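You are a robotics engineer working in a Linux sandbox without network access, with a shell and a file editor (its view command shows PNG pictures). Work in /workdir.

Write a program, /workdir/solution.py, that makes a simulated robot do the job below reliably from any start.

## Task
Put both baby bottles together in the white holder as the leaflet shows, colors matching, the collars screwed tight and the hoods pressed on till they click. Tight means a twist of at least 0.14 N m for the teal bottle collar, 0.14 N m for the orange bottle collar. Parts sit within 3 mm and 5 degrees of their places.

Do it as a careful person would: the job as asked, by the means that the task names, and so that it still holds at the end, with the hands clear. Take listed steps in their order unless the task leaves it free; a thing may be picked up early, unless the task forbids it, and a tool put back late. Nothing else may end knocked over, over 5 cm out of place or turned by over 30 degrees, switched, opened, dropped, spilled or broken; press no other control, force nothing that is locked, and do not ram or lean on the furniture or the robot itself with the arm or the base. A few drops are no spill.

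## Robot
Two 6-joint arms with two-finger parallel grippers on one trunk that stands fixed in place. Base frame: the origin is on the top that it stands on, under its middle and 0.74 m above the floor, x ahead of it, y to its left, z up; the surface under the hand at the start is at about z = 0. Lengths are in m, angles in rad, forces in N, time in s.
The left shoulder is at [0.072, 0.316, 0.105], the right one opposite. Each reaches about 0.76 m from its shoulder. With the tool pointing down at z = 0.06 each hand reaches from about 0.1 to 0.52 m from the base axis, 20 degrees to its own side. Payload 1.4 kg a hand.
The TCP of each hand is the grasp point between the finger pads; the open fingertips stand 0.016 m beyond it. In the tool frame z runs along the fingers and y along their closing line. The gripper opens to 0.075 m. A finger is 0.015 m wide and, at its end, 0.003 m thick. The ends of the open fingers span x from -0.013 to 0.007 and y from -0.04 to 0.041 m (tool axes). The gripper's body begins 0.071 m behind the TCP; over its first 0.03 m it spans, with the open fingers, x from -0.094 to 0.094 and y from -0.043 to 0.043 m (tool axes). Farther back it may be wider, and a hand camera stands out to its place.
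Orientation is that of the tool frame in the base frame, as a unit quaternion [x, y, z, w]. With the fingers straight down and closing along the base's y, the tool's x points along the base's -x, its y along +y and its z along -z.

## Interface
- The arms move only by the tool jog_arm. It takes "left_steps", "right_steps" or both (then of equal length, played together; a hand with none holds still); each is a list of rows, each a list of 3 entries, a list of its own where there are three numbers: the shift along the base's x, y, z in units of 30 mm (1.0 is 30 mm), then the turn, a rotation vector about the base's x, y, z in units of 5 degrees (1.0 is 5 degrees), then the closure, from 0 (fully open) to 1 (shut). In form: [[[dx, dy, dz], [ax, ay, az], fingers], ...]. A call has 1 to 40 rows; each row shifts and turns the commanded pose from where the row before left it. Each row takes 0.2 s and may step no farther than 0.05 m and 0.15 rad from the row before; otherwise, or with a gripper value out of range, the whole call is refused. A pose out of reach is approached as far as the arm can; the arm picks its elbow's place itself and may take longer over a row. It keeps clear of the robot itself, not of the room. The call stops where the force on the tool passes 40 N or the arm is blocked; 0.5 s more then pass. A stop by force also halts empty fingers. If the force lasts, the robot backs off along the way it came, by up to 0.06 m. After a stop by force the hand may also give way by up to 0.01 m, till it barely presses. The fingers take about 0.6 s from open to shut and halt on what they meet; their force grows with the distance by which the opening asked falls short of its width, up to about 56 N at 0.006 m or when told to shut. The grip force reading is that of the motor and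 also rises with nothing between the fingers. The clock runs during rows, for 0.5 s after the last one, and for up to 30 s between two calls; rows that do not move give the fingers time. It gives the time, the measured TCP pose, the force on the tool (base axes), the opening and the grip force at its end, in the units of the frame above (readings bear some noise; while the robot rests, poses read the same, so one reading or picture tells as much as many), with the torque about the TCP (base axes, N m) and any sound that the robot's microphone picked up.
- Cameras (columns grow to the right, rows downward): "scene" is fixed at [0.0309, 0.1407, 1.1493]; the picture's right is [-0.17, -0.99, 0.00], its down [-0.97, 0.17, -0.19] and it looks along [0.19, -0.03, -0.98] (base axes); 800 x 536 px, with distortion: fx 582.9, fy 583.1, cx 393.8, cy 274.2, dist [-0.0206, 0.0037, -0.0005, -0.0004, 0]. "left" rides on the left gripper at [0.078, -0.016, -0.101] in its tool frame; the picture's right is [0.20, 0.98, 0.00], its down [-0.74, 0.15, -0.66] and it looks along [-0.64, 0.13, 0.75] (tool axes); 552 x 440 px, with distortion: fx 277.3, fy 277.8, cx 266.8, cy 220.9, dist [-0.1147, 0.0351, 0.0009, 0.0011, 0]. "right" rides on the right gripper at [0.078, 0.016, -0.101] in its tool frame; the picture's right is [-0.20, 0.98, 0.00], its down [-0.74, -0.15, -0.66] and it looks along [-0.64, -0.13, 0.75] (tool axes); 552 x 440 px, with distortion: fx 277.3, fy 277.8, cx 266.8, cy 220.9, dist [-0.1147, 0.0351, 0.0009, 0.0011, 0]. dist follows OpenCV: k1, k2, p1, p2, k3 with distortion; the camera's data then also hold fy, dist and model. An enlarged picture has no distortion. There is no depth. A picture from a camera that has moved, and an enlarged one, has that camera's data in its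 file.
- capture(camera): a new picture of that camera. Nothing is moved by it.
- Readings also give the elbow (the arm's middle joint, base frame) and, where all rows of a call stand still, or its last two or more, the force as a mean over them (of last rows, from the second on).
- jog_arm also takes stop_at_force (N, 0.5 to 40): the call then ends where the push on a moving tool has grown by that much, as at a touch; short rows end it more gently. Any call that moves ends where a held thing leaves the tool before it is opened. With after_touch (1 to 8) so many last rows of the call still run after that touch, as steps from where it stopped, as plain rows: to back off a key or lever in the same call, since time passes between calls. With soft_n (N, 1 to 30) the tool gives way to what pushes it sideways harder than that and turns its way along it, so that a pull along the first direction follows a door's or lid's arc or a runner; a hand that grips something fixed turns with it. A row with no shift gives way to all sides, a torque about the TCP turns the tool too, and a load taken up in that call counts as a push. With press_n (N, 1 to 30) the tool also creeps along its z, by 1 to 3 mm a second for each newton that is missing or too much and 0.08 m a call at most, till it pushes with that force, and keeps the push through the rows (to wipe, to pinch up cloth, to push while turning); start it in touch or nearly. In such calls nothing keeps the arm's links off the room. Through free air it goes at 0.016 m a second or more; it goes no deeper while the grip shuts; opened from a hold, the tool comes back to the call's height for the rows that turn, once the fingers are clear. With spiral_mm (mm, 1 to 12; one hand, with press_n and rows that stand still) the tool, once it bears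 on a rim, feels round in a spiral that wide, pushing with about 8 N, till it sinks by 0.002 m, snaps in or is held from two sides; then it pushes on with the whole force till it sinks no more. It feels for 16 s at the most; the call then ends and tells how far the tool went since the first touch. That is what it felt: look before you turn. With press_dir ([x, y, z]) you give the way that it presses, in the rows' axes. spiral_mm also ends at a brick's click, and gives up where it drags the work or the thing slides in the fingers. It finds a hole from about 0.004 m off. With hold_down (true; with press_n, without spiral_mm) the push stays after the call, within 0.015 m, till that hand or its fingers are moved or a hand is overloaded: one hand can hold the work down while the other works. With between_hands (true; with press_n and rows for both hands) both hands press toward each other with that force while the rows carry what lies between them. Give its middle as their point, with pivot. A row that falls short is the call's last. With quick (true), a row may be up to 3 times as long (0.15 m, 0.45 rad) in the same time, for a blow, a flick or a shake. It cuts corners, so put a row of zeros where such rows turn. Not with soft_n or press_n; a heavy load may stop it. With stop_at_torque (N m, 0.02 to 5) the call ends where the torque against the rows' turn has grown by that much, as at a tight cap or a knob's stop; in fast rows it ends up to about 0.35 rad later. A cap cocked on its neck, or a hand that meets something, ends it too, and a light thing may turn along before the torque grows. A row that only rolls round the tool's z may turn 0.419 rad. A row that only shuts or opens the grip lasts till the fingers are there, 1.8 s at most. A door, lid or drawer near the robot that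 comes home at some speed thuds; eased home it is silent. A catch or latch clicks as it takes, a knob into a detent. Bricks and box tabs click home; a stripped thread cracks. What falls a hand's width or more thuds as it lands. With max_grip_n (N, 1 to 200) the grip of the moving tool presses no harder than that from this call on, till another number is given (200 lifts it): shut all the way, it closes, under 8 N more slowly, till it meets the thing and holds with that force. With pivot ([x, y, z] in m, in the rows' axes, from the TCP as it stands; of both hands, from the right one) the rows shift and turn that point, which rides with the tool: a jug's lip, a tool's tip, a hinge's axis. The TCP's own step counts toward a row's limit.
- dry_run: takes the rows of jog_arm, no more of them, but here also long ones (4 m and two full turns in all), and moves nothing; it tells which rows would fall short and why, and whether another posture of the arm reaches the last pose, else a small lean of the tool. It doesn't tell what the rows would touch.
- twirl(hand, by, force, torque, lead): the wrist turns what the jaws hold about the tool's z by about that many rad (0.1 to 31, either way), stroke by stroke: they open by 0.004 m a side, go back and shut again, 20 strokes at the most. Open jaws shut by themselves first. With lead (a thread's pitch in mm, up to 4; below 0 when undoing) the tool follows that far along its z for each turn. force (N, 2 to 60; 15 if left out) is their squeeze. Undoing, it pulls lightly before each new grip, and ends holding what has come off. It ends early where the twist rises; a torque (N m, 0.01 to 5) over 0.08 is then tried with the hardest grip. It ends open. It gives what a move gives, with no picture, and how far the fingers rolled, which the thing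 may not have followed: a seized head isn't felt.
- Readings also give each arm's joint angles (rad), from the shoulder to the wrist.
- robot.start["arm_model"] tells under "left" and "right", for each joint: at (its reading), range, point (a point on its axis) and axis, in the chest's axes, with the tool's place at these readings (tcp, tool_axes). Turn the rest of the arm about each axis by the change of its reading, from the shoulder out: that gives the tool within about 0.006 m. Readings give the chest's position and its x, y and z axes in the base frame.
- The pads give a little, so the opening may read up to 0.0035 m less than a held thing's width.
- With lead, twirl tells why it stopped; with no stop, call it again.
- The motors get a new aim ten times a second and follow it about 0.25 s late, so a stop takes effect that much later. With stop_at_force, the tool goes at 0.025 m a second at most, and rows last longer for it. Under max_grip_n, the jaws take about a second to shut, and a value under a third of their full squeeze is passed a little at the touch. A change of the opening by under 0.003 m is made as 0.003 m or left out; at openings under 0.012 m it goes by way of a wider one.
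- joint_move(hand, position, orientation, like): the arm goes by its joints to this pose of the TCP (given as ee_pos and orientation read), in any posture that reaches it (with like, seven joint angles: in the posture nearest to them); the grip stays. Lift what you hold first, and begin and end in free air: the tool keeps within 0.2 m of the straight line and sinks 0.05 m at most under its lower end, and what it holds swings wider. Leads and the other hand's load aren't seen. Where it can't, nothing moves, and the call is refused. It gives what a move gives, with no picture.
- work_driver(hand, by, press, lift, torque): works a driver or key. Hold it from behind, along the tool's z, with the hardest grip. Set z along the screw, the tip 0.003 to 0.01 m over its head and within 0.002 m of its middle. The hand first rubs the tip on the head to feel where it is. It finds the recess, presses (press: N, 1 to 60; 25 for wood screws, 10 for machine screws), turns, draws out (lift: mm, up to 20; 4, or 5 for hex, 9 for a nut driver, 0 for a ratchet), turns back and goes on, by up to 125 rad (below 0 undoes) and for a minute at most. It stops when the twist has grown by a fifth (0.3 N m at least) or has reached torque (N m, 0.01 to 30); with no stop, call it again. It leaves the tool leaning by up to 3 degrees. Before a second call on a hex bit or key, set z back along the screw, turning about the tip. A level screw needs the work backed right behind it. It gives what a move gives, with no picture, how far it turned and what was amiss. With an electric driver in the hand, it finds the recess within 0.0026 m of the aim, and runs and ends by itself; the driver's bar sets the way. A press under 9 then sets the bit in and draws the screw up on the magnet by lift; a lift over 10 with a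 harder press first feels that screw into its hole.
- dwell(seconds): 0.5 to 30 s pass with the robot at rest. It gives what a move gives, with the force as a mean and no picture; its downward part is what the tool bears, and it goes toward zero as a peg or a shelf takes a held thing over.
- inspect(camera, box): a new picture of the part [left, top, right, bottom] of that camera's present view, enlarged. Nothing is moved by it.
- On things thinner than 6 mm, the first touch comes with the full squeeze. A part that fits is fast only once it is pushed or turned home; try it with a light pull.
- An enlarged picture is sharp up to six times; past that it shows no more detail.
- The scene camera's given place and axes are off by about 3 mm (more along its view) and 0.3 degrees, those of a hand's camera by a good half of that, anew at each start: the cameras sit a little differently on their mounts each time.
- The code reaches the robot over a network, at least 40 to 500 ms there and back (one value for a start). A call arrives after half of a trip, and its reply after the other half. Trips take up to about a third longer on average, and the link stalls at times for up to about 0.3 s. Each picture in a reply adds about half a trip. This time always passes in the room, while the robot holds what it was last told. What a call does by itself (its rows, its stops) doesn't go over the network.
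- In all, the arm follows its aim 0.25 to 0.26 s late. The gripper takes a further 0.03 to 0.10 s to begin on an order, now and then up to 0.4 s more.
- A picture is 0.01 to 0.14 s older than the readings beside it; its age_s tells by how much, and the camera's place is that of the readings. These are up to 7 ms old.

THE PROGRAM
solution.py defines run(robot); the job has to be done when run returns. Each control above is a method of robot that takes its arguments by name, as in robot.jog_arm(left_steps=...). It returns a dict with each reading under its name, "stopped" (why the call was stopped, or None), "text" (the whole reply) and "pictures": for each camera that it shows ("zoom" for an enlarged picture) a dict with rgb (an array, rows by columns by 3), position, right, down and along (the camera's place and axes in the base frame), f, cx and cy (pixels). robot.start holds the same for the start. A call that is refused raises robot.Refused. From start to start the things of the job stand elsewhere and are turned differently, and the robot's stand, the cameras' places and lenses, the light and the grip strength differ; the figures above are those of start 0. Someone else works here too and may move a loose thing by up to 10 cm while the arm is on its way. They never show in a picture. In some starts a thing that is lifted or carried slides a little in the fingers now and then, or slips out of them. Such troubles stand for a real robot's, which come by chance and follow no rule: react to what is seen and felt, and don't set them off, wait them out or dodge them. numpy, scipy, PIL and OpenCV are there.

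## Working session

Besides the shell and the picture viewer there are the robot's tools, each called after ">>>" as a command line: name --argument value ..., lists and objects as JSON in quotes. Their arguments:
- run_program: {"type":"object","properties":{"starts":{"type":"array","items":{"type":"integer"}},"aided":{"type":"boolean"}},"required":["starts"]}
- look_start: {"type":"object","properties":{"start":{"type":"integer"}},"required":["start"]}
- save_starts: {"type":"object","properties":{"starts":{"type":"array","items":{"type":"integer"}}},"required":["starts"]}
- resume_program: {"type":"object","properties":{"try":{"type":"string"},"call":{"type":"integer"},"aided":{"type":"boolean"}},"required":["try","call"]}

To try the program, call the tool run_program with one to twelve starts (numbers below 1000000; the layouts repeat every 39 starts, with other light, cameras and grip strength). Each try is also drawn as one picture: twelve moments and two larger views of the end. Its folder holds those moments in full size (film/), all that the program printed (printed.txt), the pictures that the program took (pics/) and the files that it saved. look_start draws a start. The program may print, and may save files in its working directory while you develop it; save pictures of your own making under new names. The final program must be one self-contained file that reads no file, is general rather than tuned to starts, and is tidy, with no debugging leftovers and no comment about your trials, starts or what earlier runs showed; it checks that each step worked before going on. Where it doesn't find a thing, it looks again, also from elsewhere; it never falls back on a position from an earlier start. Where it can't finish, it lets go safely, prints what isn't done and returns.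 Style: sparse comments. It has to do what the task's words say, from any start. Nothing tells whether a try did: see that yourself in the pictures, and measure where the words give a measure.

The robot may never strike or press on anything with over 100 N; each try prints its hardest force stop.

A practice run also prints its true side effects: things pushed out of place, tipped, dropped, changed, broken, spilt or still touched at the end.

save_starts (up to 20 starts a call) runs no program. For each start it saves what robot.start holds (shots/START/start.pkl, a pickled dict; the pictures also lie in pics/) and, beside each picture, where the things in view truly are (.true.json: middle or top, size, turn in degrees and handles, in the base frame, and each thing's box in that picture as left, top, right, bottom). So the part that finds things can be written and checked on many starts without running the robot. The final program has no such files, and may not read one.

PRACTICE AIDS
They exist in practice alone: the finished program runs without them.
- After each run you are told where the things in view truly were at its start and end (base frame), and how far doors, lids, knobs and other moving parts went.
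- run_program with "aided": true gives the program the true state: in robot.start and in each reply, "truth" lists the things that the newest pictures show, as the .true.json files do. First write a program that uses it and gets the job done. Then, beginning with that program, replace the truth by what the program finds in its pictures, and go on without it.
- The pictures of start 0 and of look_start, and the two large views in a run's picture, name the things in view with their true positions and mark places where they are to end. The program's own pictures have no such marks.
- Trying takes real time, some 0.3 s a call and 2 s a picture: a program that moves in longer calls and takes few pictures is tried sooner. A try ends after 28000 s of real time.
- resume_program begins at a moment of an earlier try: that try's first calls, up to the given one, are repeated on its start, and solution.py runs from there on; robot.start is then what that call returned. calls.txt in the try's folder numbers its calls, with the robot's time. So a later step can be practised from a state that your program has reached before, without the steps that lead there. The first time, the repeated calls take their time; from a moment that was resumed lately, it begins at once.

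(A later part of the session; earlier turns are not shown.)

```bash
cd /workdir && cat src/arm.py src/cal.py src/parts.py src/find.py
```

```text
def adjoint(T):
    R, (x, y, z) = T[:3, :3], T[:3, 3]
    A = np.zeros((6, 6))
    A[:3, :3] = A[3:, 3:] = R
    A[:3, 3:] = np.array([[0, -z, y], [z, 0, -x], [-y, x, 0]]) @ R
    return A


def shifted(T, d):
    T = np.array(T)
    T[..., :3, 3] += d
    return T


def gap(A, B):
    return np.linalg.norm(A[:3, 3] - B[:3, 3]), np.linalg.norm(rotvec(A[:3, :3] @ B[:3, :3].T))


class Block:
    """A box or a round post (half sizes r, r, h) to keep clear of."""

    def __init__(self, T, half, round=False):
        self.T, self.half, self.round = T, np.asarray(half, float), round
        self.back, self.reach = inv(T), np.linalg.norm(self.half)

    def distance(self, P):
        L = np.abs(carry(self.back, P))
        if self.round:
            d = np.stack([np.hypot(L[..., 0], L[..., 1]) - self.half[0], L[..., 2] - self.half[2]], -1)
        else:
            d = L - self.half
        return np.linalg.norm(np.maximum(d, 0), axis=-1) + np.minimum(d.max(-1), 0)


def post(x, y, r, top):
    return Block(pose(np.eye(3), [x, y, 0]), [r, r, top], True)


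def rod(a, b, r):
    a, b = np.asarray(a, float), np.asarray(b, float)
    return Block(pose(frame_along(b - a), (a + b) / 2), [r, r, np.linalg.norm(b - a) / 2], True)


def frame_along(z):
    """Axes with the given z and a level y."""
    z = unit(z)
    y = np.cross(UP, z) if abs(z[2]) < 0.8 else np.cross(z, [1, 0, 0])
    return np.stack([np.cross(unit(y), z), unit(y), z], 1)


# Balls (x, y beyond the pad, z, radius) that cover a finger, and the rest of the hand.
FINGER = np.array([(3.5, 1.5, 12.5, 3.5), (-3, 1.5, 12.5, 3.5), (3, 2, 5, 4), (-4, 2, 5, 4), (-10, 2, 4, 4),
                   (2, 3, -4, 5), (-8, 3, -4, 5), (-17, 3, -6, 5), (0, 6, -16, 7), (-14, 6, -16, 7), (-28, 6, -20, 7),
                   (-3, 9, -30, 10), (-22, 9, -30, 10), (-42, 9, -35, 10), (-6, 14, -48, 14), (-32, 14, -48, 14),
                   (-58, 14, -50, 14), (-82, 14, -57, 13)]) / 1000
PALM = np.array([(x, y, -76, 16) for x in (-7, -32, -57, -82) for y in (-29, 0, 29)] +
                [(-44, 0, -108, 34), (-44, 0, -140, 33), (-44, 0, -175, 32), (-85, 0, -98, 20)]) / 1000
STALK = np.array([(0, 3, -117, 12), (22, 7, -116, 12), (44, 11, -114, 12), (64, 14, -112, 12), (87, 17, -110, 22)]) / 1000
FIXTURES = [post(0, 0, 0.057, 0.13), rod([0, 0, 0.1], [-0.2, 0, 0.55], 0.035)]
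for _y in (-0.3, 0.3):
    FIXTURES += [post(0.06, _y, 0.052, 0.15), Block(pose(np.eye(3), [0.06, _y, 0]), [0.038, 0.102, 0.022])]


class Arm:
    """One arm, with a model of how its true pose differs from its readings."""
    DEG = np.pi / 180
    MEAN = np.r_[0, 0, 0, np.array([0, -0.5, 0, 0, 0, 0, 0, 0, 0, 0.16, 0.16, 0.5, 0.5]) * DEG]
    SIGMA = np.r_[0.006, 0.006, 0.005, np.array([0.5, 0.8, 0.4, 0.7, 0.8, 1.0, 2.5, 3, 2.5, 0.06, 0.08, 0.4, 0.6]) * DEG]

    def __init__(self, side):
        self.side, self.kin = side, Kin(side)
        self.error = self.MEAN.copy()
        self.load = None
        self.closure, self.opening = 0.0, 0.075

    def sag(self, q, error):
        P, A, R, p = self.kin.chain(q)
        masses = [(1.2, (P[..., 1, :] + P[..., 2, :]) / 2), (1.0, (P[..., 2, :] + P[..., 3, :]) / 2),
                  (0.45, (P[..., 3, :] + P[..., 4, :]) / 2), (1.0, p + R @ [-0.042, 0, -0.113])]
        dq = np.zeros(np.shape(q)) + error[6:12]
        for j in range(1, 5):
            moment = sum(m * (c - P[..., j, :]) for m, c in masses[j - 1:])
            dq[..., j] += error[11 + j] * 9.81 * np.sum(A[..., j, :] * np.cross(UP, moment), -1)
        return dq

    def footing(self, error):
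        return pose(np.eye(3), self.kin.base) @ twist(error[:6]) @ pose(np.eye(3), -self.kin.base)

    def true(self, q, error=None):
        error = self.error if error is None else error
        return self.footing(error) @ self.kin.fk(q + self.sag(q, error))

    def jacobian(self, q):
        back = inv(self.true(q))
        return np.stack([untwist(back @ self.true(q, self.error + d)) / 1e-4 for d in np.eye(16) * 1e-4], 1)

    def solve(self, T):
        """Joint readings that truly put the tool at T (..., 4, 4), and their margin to limits and singularities."""
        T = inv(self.footing(self.error)) @ T
        true, margin = self.kin.ik(T[..., :3, :3], T[..., :3, 3])
        q = true - self.sag(true - self.error[6:12], self.error)
        return q, np.where(margin < -0.2, margin, self.freedom(q))

    def freedom(self, q):
        P = self.kin.chain(q)[0]
        out = np.sum((P[..., 4, :2] - P[..., 0, :2]) * unit(P[..., 1, :2] - P[..., 0, :2]), -1)
        lo, hi = np.maximum(self.kin.LO, [-2.2, -9, 0.5, -9, 0.25, -9]), np.minimum(self.kin.HI, [2.2, 9, 9, 9, 2.89, 9])
        return np.minimum(np.minimum(q - lo, hi - q).min(-1), (out - 0.06) * 4)

    def hand_balls(self, opening):
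        fingers = FINGER + [0, opening / 2, 0, 0]
        return np.vstack([fingers, fingers * [1, -1, 1, 1], PALM, STALK * [1, self.kin.s, 1, 1]])

    def balls(self, q, opening=None, load=None):
        """Centres (..., n, 3) and radii of balls that cover the links, the hand and a load (balls in tool axes)."""
        P, A, R, p = self.kin.chain(q + self.sag(q, self.error))
        sh, el, w4, w5 = (P[..., i, :] for i in range(1, 5))
        knee = el + 0.045 * np.cross(unit(w4 - el), A[..., 1, :])
        links = [(sh + (el - sh) * t, 0.045) for t in (0.25, 0.5, 0.75)] + [(el, 0.055), (knee, 0.05)]
        links += [(knee + (w4 - knee) * t, 0.04) for t in (0.2, 0.4, 0.6, 0.8)]
        links += [(w4, 0.047), (w5 - 0.055 * self.kin.s * A[..., 4, :], 0.045)]
        hand = self.hand_balls(self.opening if opening is None else opening)
        if load is not None:
            hand = np.vstack([hand, load])
        C = np.concatenate([np.stack([c for c, _ in links], -2), p[..., None, :] + hand[:, :3] @ np.swapaxes(R, -1, -2)], -2)
        return carry(self.footing(self.error), C), np.r_[[r for _, r in links], hand[:, 3]]


LINKS = 11


def clearance(arm, Q, blocks, other=None, opening=None, load=None, tips=0.0):
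    """Least distance, up to 0.05 m, of the arm at each of Q (n, 6) from the blocks, the table and both arms."""
    C, r = arm.balls(Q, opening, load)
    D = C[..., 2] - r
    D[:, :3] = 0.05
    D[:, LINKS:LINKS + 2 * len(FINGER)] += tips
    D = np.minimum(D, 0.05)
    for b in blocks + FIXTURES:
        near = np.linalg.norm(C - b.T[:3, 3], axis=-1) < b.reach + r + 0.05
        if np.allclose(b.T[:2, 3], arm.kin.base[:2]):
            near[:, :4] = False
        if near.any():
            D[near] = np.minimum(D[near], b.distance(C[near]) - np.broadcast_to(r, near.shape)[near])
    D = D.min(1)
    free = np.r_[LINKS:LINKS + 2 * len(FINGER) + 12, LINKS + 2 * len(FINGER) + len(PALM):len(r)]
    own = np.linalg.norm(C[:, free, None] - C[:, None, :9], axis=-1) - r[free, None] - r[:9]
    D = np.minimum(D, own.min((1, 2)) + 0.004)
    if other is not None:
        O, s = other
        for c, radius in zip(O, s):
            near = np.linalg.norm(C[:, [3, 7, 9, LINKS]] - c, axis=-1).min(1) < 0.3
            if near.any():
                D[near] = np.minimum(D[near], (np.linalg.norm(C[near] - c, axis=-1) - r).min(1) - radius - 0.008)
    return D


LEVER = np.array([0.45, 0.45, 0.4, 0.27, 0.2, 0.13])


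def between(a, b, step=0.02):
    n = int(np.linalg.norm((b - a) * LEVER) / step) + 1
    return a + (b - a) * np.linspace(0, 1, n + 1)[:, None]


def find_route(arm, start, goal, room, rng, margin=0.02):
    """Joint waypoints from start to goal that keep the margin, or less only close to the ends; None if there are none."""
    ends = np.array([start, goal])
    tight, cramped = room(ends) - 0.003, arm.freedom(ends) - 0.01

    def ok(Q):
        away = np.linalg.norm((Q[:, None] - ends) * LEVER, axis=-1)
        need = np.minimum(margin, (tight + 0.25 * np.maximum(away - 0.02, 0)).min(1))
        return (room(Q) >= need) & (arm.freedom(Q) >= np.minimum(0.02, (cramped + 0.2 * away).min(1)))

    def clear(a, b):
        return ok(between(a, b)).all()

    def grow(tree, target):
        i = int(np.argmin(np.linalg.norm((np.array([q for q, _ in tree]) - target) * LEVER, axis=1)))
        Q = between(tree[i][0], target)
        good = ok(Q)
        n = len(Q) if good.all() else int(np.argmin(good))
        for k in sorted({*range(5, n, 5), n - 1} if n > 1 else ()):
            tree.append((Q[k], i))
            i = len(tree) - 1
        return n == len(Q), n > 1

    def trace(tree):
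        i, out = len(tree) - 1, []
        while i is not None:
            out.append(tree[i][0])
            i = tree[i][1]
        return out

    if clear(start, goal):
        return [start, goal]
    trees = [[(start, None)], [(goal, None)]]
    for i in range(500):
        a, b = trees[i % 2], trees[1 - i % 2]
        target = start + (goal - start) * rng.uniform(0, 1) + rng.normal(0, 0.2 + i / 400, 6) - [0, 0.25, 0.25, 0, 0, 0]
        if grow(a, np.clip(target, arm.kin.LO, arm.kin.HI))[1] and grow(b, a[-1][0])[0]:
            path = trace(trees[0])[::-1] + trace(trees[1])
            out, k = [start], 0
            while k < len(path) - 1:
                k = next((j for j in range(len(path) - 1, k + 1, -1) if clear(path[k], path[j])), k + 1)
                out.append(path[k])
            return out
    return None


def spread(*sigmas):
    """Covariance of a twist from three lengths in mm and three angles in degrees."""
    return np.diag((np.array(sigmas) * np.repeat([1e-3, np.pi / 180], 3)) ** 2)


def loose(T, mm=3.0, height=1.0, turn=3.0, lean=0.5, round=True):
    """Covariance of a thing at T that rests on something: unsure mainly along the table."""
    A = np.kron(np.eye(2), T[:3, :3].T)
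    cov = A @ spread(mm, mm, height, lean, lean, turn) @ A.T
    if round:
        cov[5], cov[:, 5] = 0, 0
    return cov


def seen_from(T, cov):
    """A covariance in the frame in which T is given, in the frame of T."""
    A = adjoint(inv(T))
    return A @ cov @ A.T


class Calibration:
    """Kalman filter over the errors of both arms and all cameras, with the holder as the target."""
    SLOT = {'left': slice(0, 22), 'right': slice(22, 44), 'scene': slice(44, 50)}
    NOISE = spread(0.35, 0.35, 0.35, 0.1, 0.1, 0.1)

    def __init__(self, arms, mounts):
        self.arms, self.mounts = arms, mounts
        hand = np.r_[Arm.SIGMA ** 2, np.diag(spread(1.7, 1.7, 2.5, 0.2, 0.2, 0.2))]
        self.x = np.r_[Arm.MEAN, np.zeros(6), Arm.MEAN, np.zeros(15)]
        self.P = np.diag(np.r_[hand, hand, np.diag(spread(3, 3, 6, 0.3, 0.3, 0.3)), np.zeros(3)])

    def camera(self, name, q, x=None):
        e = (self.x if x is None else x)[self.SLOT[name]]
        mount = self.mounts[name] @ twist(e[-6:])
        return mount if name == 'scene' else self.arms[name].true(q, e[:16]) @ mount

    def holder(self, x=None):
        x = self.x if x is None else x
        return pose(rot([0, 0, x[52]]), [x[50], x[51], 0])

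    def loosen(self, mm, T=None):
        """The holder may have shifted by so much, from T if that is given."""
        self.P[50:, 50:] += np.diag(np.array([1e-3, 1e-3, 5e-3]) * mm) ** 2
        if T is not None:
            self.x[50:] = T[0, 3], T[1, 3], np.arctan2(T[1, 0], T[0, 0])

    def expect(self, name, q, x=None):
        """The holder in the camera frame and how it changes with the state."""
        x = self.x if x is None else x
        view = lambda x: inv(self.camera(name, q, x)) @ self.holder(x)
        T, J = view(x), np.zeros((6, len(x)))
        for i in np.r_[self.SLOT[name], 50:53]:
            J[:, i] = untwist(inv(T) @ view(x + 1e-5 * np.eye(len(x))[i])) / 1e-5
        return T, J

    def prior(self, name, q):
        T, J = self.expect(name, q)
        return T, J @ self.P @ J.T + seen_from(T, self.NOISE)

    def doubt(self, name, q):
        """Covariance of the camera's pose, in its own frame."""
        T, J = self.expect(name, q)
        return seen_from(inv(T), J[:, :50] @ self.P[:50, :50] @ J[:, :50].T) + self.NOISE

    def update(self, name, q, T, info):
        """Take in a sighting of the holder, unless it contradicts the others."""
        noise = 2 * np.linalg.inv(info + np.eye(6)) + seen_from(T, self.NOISE)
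        x = self.x
        for _ in range(3):
            guess, J = self.expect(name, q, x)
            miss = untwist(inv(guess) @ T) + J @ (x - self.x)
            S = J @ self.P @ J.T + noise
            gain = self.P @ J.T @ np.linalg.inv(S)
            x = self.x + gain @ miss
        self.surprise = miss @ np.linalg.solve(S, miss)
        if self.surprise > 45:
            return False
        self.x, self.P = x, self.P - gain @ S @ gain.T
        for side, arm in self.arms.items():
            arm.error = self.x[self.SLOT[side]][:16]
        return True


def bottle_shape(h, tint):
    profile = [(25, 0), (28, 3), (28, h - 41.3), (28.1, h - 41.2), (28.1, h - 25.4), (28, h - 25.3), (21.3, h - 15.5), (21.3, h)]
    return Lathe(profile, [WHITE] * 4 + [tint] + [WHITE] * 4, [(28.1, h - 41.2, tint, 1), (28.1, h - 25.4, tint, -1)])


def vent_shape(h):
    return Lathe([(3, 0), (5, 2), (5, h - 41), (17.4, h - 20), (17.4, h - 11), (21, h - 11), (21, h - 8), (10, h - 8), (10, h)], BLUE)


def teat_shape():
    return Lathe([(21, 0), (21, 3), (17.2, 3), (15.3, 15), (6.2, 25.4), (6.1, 34.2), (3.8, 38)], CREAM)


def collar_shape(tint):
    return Lathe([(27.9, 0), (27.9, 10.5), (23.7, 10.5), (23.7, 20)], tint, [(17.4, 20, tint, 0)])


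def hood_shape(tint):
    return Lathe([(28, 0), (28, 18.3), (17.2, 44), (13.4, 48)], tint)


class Part:
    """A part with its pose and that pose's covariance: in the base frame, or in the frame of the tool that holds it."""

    # Height of the grip (below zero: from the top), how far out on the fingers, width there, squeeze.
    GRIPS = {'bottle': (-0.033, 0.002, 0.056, 20), 'vent': (-0.0095, 0.008, 0.042, 20), 'teat': (0.015, 0.008, 0.033, 8),
             'collar': (0.012, 0.008, 0.056, 20), 'hood': (0.014, 0.008, 0.056, 12)}

    def __init__(self, name, kind, shape):
        self.name, self.kind, self.shape = name, kind, shape
        self.tint = shape.tint[0]
        self.level, self.tip, self.width, self.squeeze = self.GRIPS[kind]
        self.level %= shape.height
        self.span = min(self.width + 0.024, 0.075)
        self.T = self.cov = self.hand = None
        self.seated = False

    def grasp(self, heading, tilt):
        """Tool poses in the part's frame."""
        R = tool_axes(heading, tilt)
        return pose(R, self.level * UP - self.tip * R[..., 2])

    def attitudes(self):
        """The ways in which the part can lie on the table."""
        slant = np.degrees(np.arctan2(self.shape.height - 0.013, 0.016))
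        tilts = {'bottle': (0, 90), 'vent': (slant,), 'teat': (0, 115), 'collar': (0, 180, 90), 'hood': (0, 180, 113)}[self.kind]
        return [pose(R, -(self.outline() @ R[2]).min() * UP) for R in rot(np.radians(tilts)[:, None] * [0, 1, 0])]

    def rest(self, T):
        self.T, self.hand = pose(frame_along(T[:3, 2]), T[:3, 3]), None

    def headroom(self, T):
        """How far the fingers must rise from their grip to pass over the part at T."""
        return carry(T, self.outline())[:, 2].max() - carry(T, self.level * UP)[2] + 0.03

    def outline(self):
        return np.vstack([circle_edge(r, z, 0, n=14)[:, :3] for r, z in self.shape.P[1:-1]])

    def blocks(self):
        P, out = self.shape.P, []
        cuts = {'vent': (0, self.shape.height - 0.04), 'teat': (0, 0.004, 0.024), 'hood': (0, 0.032)}.get(self.kind, (0,))
        for lo, hi in zip(cuts, cuts[1:] + (self.shape.height,)):
            r = np.interp(np.linspace(lo + 1e-4, hi - 1e-4, 50), P[1:-1, 1], P[1:-1, 0]).max()
            out.append(Block(self.T @ pose(np.eye(3), [0, 0, (lo + hi) / 2]), [r, r, (hi - lo) / 2], True))
        return out

    def balls(self):
        """Balls in the part's frame that roughly fill it."""
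        P, out = self.shape.P, []
        for z in np.arange(0.006, self.shape.height, 0.012):
            r = np.interp(np.linspace(z - 0.006, z + 0.006, 9), P[1:-1, 1], P[1:-1, 0]).max()
            turns = np.arange(8) * np.pi / 4 if r > 0.01 else [0]
            out += [[max(r - 0.007, 0) * np.cos(a), max(r - 0.007, 0) * np.sin(a), z, 0.007] for a in turns]
        return np.array(out)


def ramp(x, lo, hi):
    return np.clip((x - lo) / (hi - lo), 0, 1)


def placed(x, y, heading):
    return pose(rot(np.multiply.outer(heading, UP)), np.stack(np.broadcast_arrays(x, y, 0.0), -1))


class Sheet:
    """A flat shape given by its corners."""

    def __init__(self, corners, tint):
        self.corners = C = np.array(corners, float)
        sides = zip(C, np.roll(C, -1, 0))
        self.E = np.vstack([line_edge(a, b, unit((a + b) / 2 - C.mean(0)), tint, int(np.linalg.norm(b - a) / 0.006)) for a, b in sides])

    def edges(self, eye):
        return self.E


LEAFLET = Sheet([[0, -0.21, 0.002], [0, 0.21, 0.002], [0.141, 0.21, 0.265], [0.141, -0.21, 0.265]], WHITE)
STAND = Sheet([[-0.135, -0.034, 0.006], [0.135, -0.034, 0.006], [0.135, 0.034, 0.006], [-0.135, 0.034, 0.006]], GREEN)


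class Chart(View):
    """Pictures from one place, joined as if taken straight down, a pixel to a millimetre of the table."""
    FAR, LEFT, SIZE = 0.95, 0.95, (1900, 1000)

    def __init__(self, eye):
        super().__init__(dict(rgb=np.zeros((*self.SIZE[::-1], 3), np.uint8), f=eye[2] * 1000, position=eye,
                              cx=(self.LEFT - eye[1]) * 1000, cy=(self.FAR - eye[0]) * 1000,
                              right=[0, -1, 0], down=[-1, 0, 0], along=[0, 0, -1]))
        self.known = np.zeros((self.h, self.w), bool)

    def shown(self, view, balls):
        """The homography from the view, and which pixels of the chart it shows past the balls."""
        mask = np.zeros((view.h, view.w), np.uint8)
        mask[4:-4, 4:-4] = 1
        C = carry(inv(view.T), balls[:, :3])
        for centre, radius in zip(C, balls[:, 3]):
            if centre[2] > radius:
                cv2.circle(mask, np.round(view.pixel(centre)).astype(int).tolist(), int(view.f * radius / centre[2] * 1.05), 0, -1)
        K = lambda v: np.array([[v.f, 0, v.c[0]], [0, v.f, v.c[1]], [0, 0, 1]])
        H = K(self) @ self.T[:3, :3].T @ view.T[:3, :3] @ np.linalg.inv(K(view))
        ahead = np.add.outer(*(np.arange(n) * g for n, g in zip(self.SIZE[::-1], np.linalg.inv(H)[2, 1::-1]))) > -np.linalg.inv(H)[2, 2]
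        return H, (cv2.warpPerspective(mask, H, self.SIZE, flags=cv2.INTER_NEAREST) > 0) & ahead

    def add(self, view, balls):
        H, shown = self.shown(view, balls)
        new = shown & ~self.known
        self.rgb[new] = cv2.warpPerspective(view.rgb, H, self.SIZE, flags=cv2.INTER_CUBIC)[new]
        self.known |= shown

    def colour(self):
        """Maps of how much each pixel looks like each tint, judged against the table around it."""
        self.blurs = {}
        self.sure = cv2.erode(self.known.astype(np.uint8), np.ones((7, 7), np.uint8)).astype(np.float32)
        R, G, B = cv2.split(self.logs(1.0))
        C = np.dstack([R - G, B - G, G])
        small, sure, middle = C[::4, ::4], self.sure[::4, ::4] > 0, np.s_[108:212, 112:362]
        table = wood = np.median(small[middle][sure[middle]], 0)
        vivid = np.clip(-wood[1] / 0.58, 0.85, 2.5)
        for sigma, within in ((15, [0.1, 0.25, 0.6]), (12, [0.05, 0.1, 0.5])):
            bare = (sure & (np.abs(small - table) < np.multiply(within, vivid)).all(2)).astype(np.float32)
            blur = lambda image: cv2.GaussianBlur(image, (0, 0), sigma)
            table = (blur(small * bare[..., None]) + 1e-3 * wood) / (blur(bare) + 1e-3)[..., None]
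        red, blue, light = cv2.split((C - cv2.resize(table, self.SIZE)).astype(np.float32))
        red, blue = red / vivid ** 0.5, blue / vivid
        pale, cold, lit = blue - 2 * red - 0.2 * light, ramp(-red, 0.27, 0.37), ramp(light, -1.0, -0.7)
        maps = {TEAL: ramp(-red, 0.55, 0.85), ORANGE: ramp(red, 0.06, 0.18) * ramp(-blue, 0.15, 0.35),
                BLUE: ramp(blue, 0.45, 0.65) * ramp(-red, 0.26, 0.38) * ramp(red, -1.2, -0.9),
                GREEN: cold * ramp(red, -0.8, -0.6) * ramp(-blue, -0.62, -0.5) * ramp(blue, 0.08, 0.25) * lit,
                WHITE: ramp(pale, 0.2, 0.45) * (1 - cold) * lit, CREAM: ramp(pale, 0.08, 0.22) * (1 - cold) * lit}
        self.maps = {tint: (m * self.sure).astype(np.float32) for tint, m in maps.items()}
        self.odd = (np.hypot(red, blue) > 0.4).astype(np.float32) * lit * self.sure
        self.top = cv2.morphologyEx(bare, cv2.MORPH_OPEN, np.ones((9, 9)))

    def hidden(self, P):
        return sample(self.sure, self.project(P)[None])[0] < 0.5

    def outline(self, shape, T):
        T = inv(self.T) @ T
        E = shape.edges(inv(T)[:3, 3])
        uv, n, C = image_edges(self, E, T)
        weight = np.linalg.norm(self.pixel(C + 0.001 * E[:, 3:6] @ T[:3, :3].T) - uv, axis=1)
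        return uv, n, E[:, 9].astype(int), weight, self.T[2, 3] - C[:, 2].mean()

    def cover(self, points, grow):
        """Rule out the part of the chart that the points span."""
        hull = cv2.convexHull(np.clip(self.project(points), -5000, 5000).astype(np.int32))
        for image in (self.sure, self.odd, *self.maps.values()):
            cv2.fillPoly(image, [hull], 0)
            cv2.polylines(image, [hull], True, 0, 2 * grow)

    def seeds(self, tint, size):
        """Pixels amid patches of the tint that are about that many mm wide."""
        small = cv2.GaussianBlur(cv2.resize(self.maps[tint], None, fx=0.25, fy=0.25, interpolation=cv2.INTER_AREA), (0, 0), size / 12)
        peaks = (small == cv2.dilate(small, np.ones((int(size / 8) * 2 + 1,) * 2))) & (small > 0.15)
        uv = np.argwhere(peaks)[:, ::-1] * 4 + 1.5
        return uv[np.argsort(-small[peaks])]

    def slide(self, shape, T, reach, step):
        """How well its tints fill the shape's outline at best, and where, when it is slid over the table from T."""
        uv, n, tints, weight, height = self.outline(shape, T)
        shifts = np.stack(np.meshgrid(*[np.arange(-reach, reach + 1, step)] * 2), -1).reshape(-1, 1, 2)
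        score = np.zeros(len(shifts))
        for tint in np.unique(tints):
            pick = np.flatnonzero(tints == tint)[::2]
            inner, outer = (sample(self.maps[tint], uv[pick] + shifts + n[pick] * d * step) for d in (-0.8, 0.8))
            score += (inner * (1 - outer)) @ weight[pick] * 2 / weight.sum()
        best = np.argmax(score)
        return score[best], shifted(T, np.r_[-shifts[best, 0, ::-1], 0] * (self.T[2, 3] - height) / self.f)

    def support(self, shape, T):
        """Share of the visible outline that the picture bears out, that outline's length and its share of the whole."""
        uv, n, tints, weight, _ = self.outline(shape, T)
        seen = weight * sample(self.sure, uv[None])[0]
        edge = np.clip(responses(self, uv, n, tints, 1.3, 2).max(1), 0, None) ** 2
        fill = np.choose(tints, [sample(self.maps[tint], (uv - 3 * n)[None])[0] for tint in range(len(TINT))])
        return seen @ ((0.5 + 0.5 * fill) * edge / (edge + 0.07 ** 2)) / (seen.sum() + 1e-9), seen.sum(), seen.sum() / weight.sum()

    def match(self, shape, tint, rests, size, reach, step, turns, rng, most=12):
        """Sightings (evidence, share borne out, pose) of a shape that rests on the table in one of the given ways."""
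        found, round = [], isinstance(shape, Lathe)
        for rest in rests:
            middle = carry(rest, shape.edges(9 * UP)[:, :3]).mean(0)
            spots = [p for p in self.at_height(self.seeds(tint, size), middle[2]) if 0 < p[0] < 0.8 and abs(p[1]) < 0.85]
            for spot in spots[:most]:
                starts = placed(*spot[:2], turns[:1] if round and abs(rest[2, 2]) > 0.99 else turns) @ shifted(rest, -middle * [1, 1, 0])
                found.append(max((self.slide(shape, T, reach, step) for T in starts), key=lambda s: s[0]))
        found.sort(key=lambda s: -s[0])
        out = []
        for score, T in found[:most]:
            if score > max(0.1, 0.4 * found[0][0]):
                T = self.slide(shape, T, reach // 2, step)[1]
                cov = loose(T, step, 1.0, np.degrees(turns[1] - turns[0]) / 2, 0.3, round)
                T = self.T @ Fit(self, shape, inv(self.T) @ T, cov, self.hidden, rng).T
                share, length, seen = self.support(shape, T)
                if seen > 0.4:
                    out.append((length * (share - 0.3), share, T))
        return sorted(out, key=lambda s: -s[0])
```

```bash
cd /workdir && cat src/rig.py src/job.py
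```

```text
class Trouble(Exception):
    """A step did not work out."""


def blend(A, B, t):
    t = np.asarray(t, float)[:, None]
    return pose(rot(t * rotvec(B[:3, :3] @ A[:3, :3].T)) @ A[:3, :3], A[:3, 3] + t * (B[:3, 3] - A[:3, 3]))


def steps(poses):
    return np.diff(poses[:, :3, 3], axis=0), rotvec(poses[1:, :3, :3] @ np.swapaxes(poses[:-1, :3, :3], 1, 2))


class Rig:
    """The robot with what is known of the room: moves in true coordinates, and looks."""

    def __init__(self, robot):
        self.robot, self.now, self.rng = robot, robot.start, np.random.default_rng(0)
        self.arms = {side: Arm(side) for side in ('left', 'right')}
        self.lens = {name: View(robot.start['pictures'][name]) for name in ('left', 'right', 'scene')}
        mounts = {side: inv(self.reading(arm)) @ self.lens[side].T for side, arm in self.arms.items()}
        self.cal = Calibration(self.arms, dict(mounts, scene=self.lens['scene'].T))
        self.parts, self.others, self.holder_found, self.moving = [], [], False, True

    def call(self, control, **arguments):
        reply = getattr(self.robot, control)(**arguments)
        self.now = {**self.now, **reply}
        for side, arm in self.arms.items():
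            arm.opening = self.now[side + '_opening']
        return reply

    def reading(self, arm):
        return pose(Rot.from_quat(self.now[arm.side + '_orientation']).as_matrix(), self.now[arm.side + '_ee_pos'])

    def joints(self, arm, T=None):
        T = self.reading(arm) if T is None else T
        return arm.kin.ik(T[:3, :3], T[:3, 3])[0]

    def tool(self, arm):
        return arm.true(self.joints(arm))

    def partner(self, arm):
        return self.arms['left' if arm.side == 'right' else 'right']

    def where(self, part):
        return part.T if part.hand is None else self.tool(part.hand) @ part.T

    def blocks(self, skip=()):
        out = list(self.others)
        if self.holder_found and 'holder' not in skip:
            out.append(Block(shifted(self.cal.holder(), [0, 0, 0.016]), [0.102, 0.05, 0.016]))
        return out + [b for p in self.parts if p.T is not None and p.hand is None and p not in skip for b in p.blocks()]

    def load(self, arm):
        for part in self.parts:
            if part.hand is arm:
                return np.c_[carry(part.T, part.balls()[:, :3]), part.balls()[:, 3]]

    def room(self, arm):
        other = self.partner(arm)
        blocks, load, balls = self.blocks(), self.load(arm), other.balls(self.joints(other), load=self.load(other))
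        return lambda Q: clearance(arm, Q, blocks, balls, None, load)

    def jog(self, arm, shifts, turns, **options):
        rows = [[(s / 0.03).tolist(), (np.degrees(t) / 5).tolist(), arm.closure] for s, t in zip(shifts, turns)]
        for i in range(0, len(rows), 40):
            self.moving = True
            if stopped := self.call('jog_arm', **{arm.side + '_steps': rows[i:i + 40]}, **options)['stopped']:
                return stopped

    def follow(self, arm, Q, speed=1.0, **options):
        """Run through finely spaced joint readings, easing in and out; gives the reason of a stop."""
        shifts, turns = steps(arm.kin.fk(Q))
        size = np.maximum(np.linalg.norm(shifts, axis=1) / 0.04, np.linalg.norm(turns, axis=1) / 0.12) / speed
        along = np.r_[0, np.cumsum(size + 1e-9)]
        n = int(along[-1]) + 1 + 2 * (along[-1] > 1)
        pace = np.r_[0, np.cumsum(np.minimum(np.minimum(np.arange(n), np.arange(n)[::-1]) + 1, 3))]
        Q = np.stack([np.interp(pace / pace[-1] * along[-1], along, q) for q in Q.T], 1)
        shifts, turns = steps(arm.kin.fk(Q))
        if max(np.linalg.norm(shifts, axis=1).max() / 0.049, np.linalg.norm(turns, axis=1).max() / 0.148) > 1:
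            return self.follow(arm, Q, speed * 0.85, **options)
        return self.jog(arm, shifts, turns, **options)

    def glide(self, arm, poses, speed=0.4, **options):
        """Take the tool from where it is through true poses."""
        Q, margin = arm.solve(poses)
        if margin.min() < -0.15 or np.abs(np.diff(Q, axis=0)).max(initial=0) > 0.6:
            raise Trouble('the way is out of reach')
        return self.follow(arm, np.vstack([self.joints(arm), Q[1:]]), speed, **options)

    def line(self, arm, T, speed=0.4, **options):
        return self.glide(arm, blend(self.tool(arm), T, np.linspace(0, 1, 16)), speed, **options)

    def settle(self, arm, T, within=0.0006):
        for _ in range(3):
            far, turned = gap(self.tool(arm), T)
            if far < within and turned < 0.01:
                return
            self.line(arm, T)

    def travel(self, arm, goal, margin=0.025, speed=1.0):
        for _ in range(3):
            path = find_route(arm, self.joints(arm), goal, self.room(arm), self.rng, margin)
            if path is None:
                raise Trouble('no free way')
            Q = np.vstack([between(a, b, 0.01) for a, b in zip(path, path[1:])])
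            if stopped := self.follow(arm, Q, speed):
                raise Trouble(f'stopped on the way ({stopped})')
            if np.linalg.norm((self.joints(arm) - goal) * LEVER) < 0.015:
                return
        raise Trouble('the arm does not get there')

    def fingers(self, arm, opening, force=200):
        arm.closure = float(np.clip(1 - opening / 0.075, 0, 1))
        self.jog(arm, np.zeros((1, 3)), np.zeros((1, 3)), max_grip_n=force)

    def picture(self, camera, points=None, margin=0.02):
        """A picture, enlarged around the points, with the camera's calibrated pose."""
        if self.moving:
            self.call('dwell', seconds=0.6)
            self.moving = False
        arm, lens, box = self.arms.get(camera), self.lens[camera], None
        if points is not None:
            C = carry(inv(self.cal.camera(camera, arm and self.joints(arm))), points)
            C = C[C[:, 2] > 0.03]
            if len(C):
                uv, pad = lens.distort(lens.pixel(C)), margin * lens.f / C[:, 2:]
                lo, hi = np.maximum((uv - pad).min(0), 0), np.minimum((uv + pad).max(0), [lens.w, lens.h])
                box = [*map(int, lo), *map(int, hi)] if (hi - lo).min() > 20 else None
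        if box:
            view = View(self.call('inspect', camera=camera, box=box)['pictures']['zoom'])
        else:
            view = View(self.call('capture', camera=camera)['pictures'][camera])
        view.name, view.q = camera, arm and self.joints(arm, view.T @ inv(self.cal.mounts[camera]))
        view.T = self.cal.camera(camera, view.q)
        return view

    def hidden(self, camera, eye, target=None, q=None):
        """A test for points that the arms or other things hide from the eye."""
        centres, radii = [], []
        for side, arm in self.arms.items():
            C, r = arm.balls(q if side == camera and q is not None else self.joints(arm))
            keep = slice(-len(STALK) if side == camera else None)
            centres, radii = centres + [C[keep] - eye], radii + [r[keep]]
        C, r = np.vstack(centres), np.concatenate(radii)
        solids = [(p.shape, inv(self.where(p))) for p in self.parts if p.T is not None and p is not target]
        if self.holder_found and target is not None:
            solids.append((Holder(), inv(self.cal.holder())))

        def test(P):
            d = P - eye
            t = np.clip(d @ C.T / np.sum(d * d, 1)[:, None], 0, 1)
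            out = (np.linalg.norm(t[..., None] * d[:, None] - C, axis=-1) < r).any(1)
            for shape, back in solids:
                out |= shape.hides(carry(back, eye), carry(back, P), 0.985, 0.0005)
            return out
        return test

    def fit(self, view, shape, T, cov, target=None):
        return Fit(view, shape, T, cov, self.hidden(view.name, view.T[:3, 3], target), self.rng)

    def see_holder(self, view):
        fit = self.fit(view, Holder(), *self.cal.prior(view.name, view.q))
        good = fit.quality > 0.6 and fit.seen > 0.25 and self.cal.update(view.name, view.q, fit.T, fit.info)
        view.T = self.cal.camera(view.name, view.q)
        return good

    def see(self, view, part, least=0.45):
        """Refine the part's pose from the picture; false if it is not there."""
        frame = np.eye(4) if part.hand is None else self.tool(part.hand)
        if part.hand is not None and part.hand.side == view.name:
            frame, doubt = part.hand.true(view.q), spread(0.7, 0.7, 0.7, 0.2, 0.2, 0.2)
        else:
            doubt = spread(1, 1, 1, 0.2, 0.2, 0.2)
        T = inv(view.T) @ frame @ part.T
        fit = self.fit(view, part.shape, T, part.cov + seen_from(T, doubt), part)
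        part.fit = fit
        if fit.quality < least or fit.seen < 0.2:
            return False
        part.T = inv(frame) @ view.T @ fit.T
        part.cov = np.linalg.inv(np.linalg.inv(fit.cov) + fit.info / 4)
        if part.hand is None:
            T = part.T
            part.rest(T)
            part.cov = seen_from(inv(T) @ part.T, part.cov)
        return True

    def look(self, camera, parts, margin=0.012, holder=False):
        points = [carry(self.where(p), p.outline()) for p in parts] + [self.holder_corners()] * holder
        view = self.picture(camera, np.vstack(points), margin)
        if holder:
            self.see_holder(view)
        return [self.see(view, p) for p in parts]

    def holder_corners(self):
        return carry(self.cal.holder(), [[x, y, Holder.TOP] for x in (-0.1, 0.1) for y in (-0.05, 0.05)])

    def viewpoints(self, arm, points, near, far, margin=0.035, target=None):
        """Free postures from which the hand's camera sees the points."""
        n, u = 1500, self.rng.uniform
        middle = points.mean(0)
        heading = np.arctan2(*(middle - arm.kin.base)[1::-1]) + u(-1.9, 1.9, n)
        aim = unit([-0.4, 0.1 * -arm.kin.s, 0.9])
        R = tool_axes(heading, u(-0.3, 0.8, n)) @ rot(u(-0.5, 0.5, (n, 1)) * aim)
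        eyes = middle - u(near, far, (n, 1)) * (R @ aim)
        Q, free = arm.solve(pose(R, eyes - R @ self.cal.mounts[arm.side][:3, 3]))
        Q, eyes = Q[free > 0.08][:300], eyes[free > 0.08][:300]
        clear = np.flatnonzero(self.room(arm)(Q) > margin)[:60] if len(Q) else []
        return Q[[i for i in clear if self.hidden(arm.side, eyes[i], target, Q[i])(points).mean() < 0.3]]

    def calibrate(self, arm, views=7):
        """Look at the holder from well spread postures to learn the arm's true geometry."""
        points = carry(self.cal.holder(), Holder().edges(UP)[::6, :3])
        Q, used, good = self.viewpoints(arm, points, 0.2, 0.32, 0.045), [], 0
        while len(Q) > len(used) and good < views and len(used) < 2 * views:
            novelty = np.min([np.linalg.norm((Q - q) * [1, 1, 1, 1, 1, 0.5], axis=1) for q in used or [self.joints(arm)]], 0)
            used.append(Q[np.argmax(novelty if used else -novelty)])
            self.travel(arm, used[-1], 0.04)
            good += self.see_holder(self.picture(arm.side, self.holder_corners(), 0.012 if good else 0.035))
        return good >= 3


HOME = np.array([-0.7, -0.5, 1.5, 1.2, 1.57, 0])
HEADINGS = np.radians(np.arange(0, 360, 10))


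def lifted(T, z):
    return shifted(T, [0, 0, z])


def standing(p):
    return pose(np.eye(3), p)


def spun(T, angles):
    """T turned about the vertical through its origin."""
    return pose(rot(np.multiply.outer(angles, UP)) @ T[:3, :3], T[:3, 3])


class Planner(Rig):
    """Chooses grips; a grip is an arm and the tool's lean from the part's axis. Scores below zero mean no way."""

    def ease(self, arm, T, rise, blocks, opening):
        """Scores of tool poses T (..., 4, 4) that are reached from straight above."""
        Q, free = arm.solve(np.stack([lifted(T.reshape(-1, 4, 4), z) for z in np.linspace(0, rise, 4)], 1))
        free = np.where(np.abs(np.diff(Q, axis=1)).max((1, 2)) < 1.0, free.min(1), -1)
        score = np.full(len(free), -1.0)
        if (ok := (free > 0.05) & (T[..., 2, 2].ravel() < 0.1)).any():
            clear = clearance(arm, Q[ok].reshape(-1, 6), blocks, None, opening, None, 0.012).reshape(-1, 4).min(1)
            score[ok] = np.where(clear > 0.001, np.minimum(clear / 0.012, 1) * np.minimum(free[ok] / 0.25, 1) ** 0.5
                                 + 0.1 * np.minimum(free[ok], 0.6) + 2 * np.minimum(clear, 0.03), -1)
        return score.reshape(T.shape[:-2])

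    def ways_to_take(self, arm, part, T, lean, headings=HEADINGS):
        """Scores and tool poses for gripping the part as it rests at T (..., 4, 4), each turned alike from the vertical."""
        first = T.reshape(-1, 4, 4)[0]
        tools = T[..., None, :, :] @ part.grasp(headings if abs(first[2, 2]) > 0.8 else np.array([np.pi * (lean < 0)]), lean)
        return self.ease(arm, tools, part.headroom(first), self.blocks([part]), part.span), tools

    def ways_to_put(self, arm, part, seat, grip):
        """Scores and part poses for seating the part with the tool at grip in its frame."""
        poses = spun(seat.T, HEADINGS)
        rise = max(seat.rise, part.headroom(seat.T))
        return self.ease(arm, poses @ grip, rise, self.blocks([part, *seat.under]), part.span), poses

    def grips(self, score, leans):
        found = [(score(arm, lean), arm, lean) for arm in self.arms.values() for lean in np.radians(leans)]
        return sorted((g for g in found if g[0] > 0), key=lambda g: -g[0])

    def plan(self, part, seat):
        """Score, arm, lean and, if the part has to be set down on the way, where; None if there is no way."""
        upright = part.T[2, 2] > 0.8
        takes = self.grips(lambda arm, lean: self.ways_to_take(arm, part, part.T, lean)[0].max(),
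                           np.arange(-40, 61, 10) if upright else np.arange(-130, 131, 10))
        puts = self.grips(lambda arm, lean: self.ways_to_put(arm, part, seat, part.grasp(0.0, lean))[0].max()
                          - 0.1 * abs(lean - 0.6), np.arange(0, 91, 10))
        plans = [(min(a, b) + 0.1 * (a + b), arm, lean, None) for a, arm, lean in takes for b, *same in puts if same == [arm, lean]]
        if max((p[0] for p in plans), default=0) < 0.8 and takes and puts:
            plans += self.relays(part, takes, puts)
        return max(plans, key=lambda p: p[0], default=None)

    def relays(self, part, takes, puts):
        """Plans that set the part down where a better grip can be had."""
        attitudes = [np.eye(3)] * (part.kind != 'vent') + [part.T[:3, :3]] * bool(part.T[2, 2] < 0.8)
        plans = []
        for R in attitudes:
            rest = pose(R, -R @ (part.level * UP) * [1, 1, 0] - (part.outline() @ R[2]).min() * UP)
            spots = np.c_[self.rng.uniform([0.12, -0.45], [0.45, 0.45], (400, 2)), np.zeros(400)]
            T = pose(rot(self.rng.uniform(0, 6.28, (400, 1)) * UP), spots) @ rest
            P = part.balls()[:, :3] @ np.swapaxes(T[:, :3, :3], 1, 2) + T[:, None, :3, 3]
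            T = T[np.min([b.distance(P).min(1) for b in self.blocks([part]) + FIXTURES], 0) > 0.03][:70]
            if len(T) == 0:
                continue
            there = lambda a, arm, lean: np.minimum(a, self.ways_to_take(arm, part, T, lean, HEADINGS[::4])[0].max(1))
            second = np.max([there(*g) for g in puts if R[2, 2] < 0.8 and g[2] > 0.8 or R[2, 2] > 0.8 and 0.3 < g[2] < 0.75] or [-np.ones(len(T))], 0)
            far = np.linalg.norm(T[:, :3, 3] - self.cal.holder()[:3, 3], axis=1)
            for g in [g for g in takes if R[2, 2] < 0.8 or abs(g[2]) < 0.9][:6]:
                score = np.minimum(there(*g), second)
                score = np.where(score > 0, 0.75 * score - 0.05 * far, -1)
                plans.append((score.max(), g[1], g[2], T[np.argmax(score)]))
        return [p for p in plans if p[0] > 0]


class Seat:
    """Where a part belongs, how high above that it is lined up, and what it goes onto."""

    def __init__(self, T, rise, under=(), drop=0.0):
        self.T, self.rise, self.under, self.drop = T, rise, list(under), drop


class Job(Planner):
    def park(self, arm):
        if np.abs(self.joints(arm) - HOME).max() > 0.1:
            self.travel(arm, HOME)

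    def take(self, arm, part, tilt):
        self.park(self.partner(arm))
        self.fingers(arm, part.span)
        score, tools = self.ways_to_take(arm, part, part.T, tilt)
        rise = part.headroom(part.T)
        self.travel(arm, arm.solve(lifted(tools[np.argmax(score)], rise))[0])
        if not self.look(arm.side, [part], 0.02)[0]:
            raise Trouble(f'the {part.name} is not where it was')
        score, tools = self.ways_to_take(arm, part, part.T, tilt)
        tool = min(tools, key=lambda T: gap(T, self.tool(arm))[1])
        self.line(arm, lifted(tool, rise))
        self.line(arm, lifted(tool, 0.012))
        self.line(arm, tool, 0.15)
        self.settle(arm, tool, 0.001)
        self.fingers(arm, 0, part.squeeze)
        self.note('grip', arm, fmt(inv(tool) @ self.tool(arm)))
        if not part.width - 0.008 < arm.opening < part.width + 0.004:
            raise Trouble(f'missed the {part.name}')
        self.attach(arm, part)
        self.line(arm, lifted(self.tool(arm), rise))

    def attach(self, arm, part):
        """The fingers centre the part and square its axis to the closing line."""
        T = inv(self.tool(arm)) @ part.T
        middle, z = carry(T, part.level * UP) * [1, 0, 1], unit(T[:3, 2] * [1, 0, 1])
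        part.hand, part.T = arm, pose(np.stack([np.cross([0, 1, 0], z), [0, 1, 0], z], 1), middle - part.level * z)
        self.may_slip(part)

    def may_slip(self, part):
        part.cov = seen_from(standing(-part.level * UP), spread(2, 0.5, 2, 1, 5, 0))

    def bring(self, arm, part, seat):
        """Carry the held part to hang above the seat."""
        score, poses = self.ways_to_put(arm, part, seat, inv(part.T))
        if score.max() < 0:
            raise Trouble(f'no way to set the {part.name} down')
        turn = poses[np.argmax(score)][:3, :3]
        self.travel(arm, arm.solve(pose(turn, seat.T[:3, 3] + seat.rise * UP) @ inv(part.T))[0], speed=0.7)
        return turn

    def let_go(self, arm, part):
        part.rest(self.where(part))
        self.fingers(arm, part.span)
```

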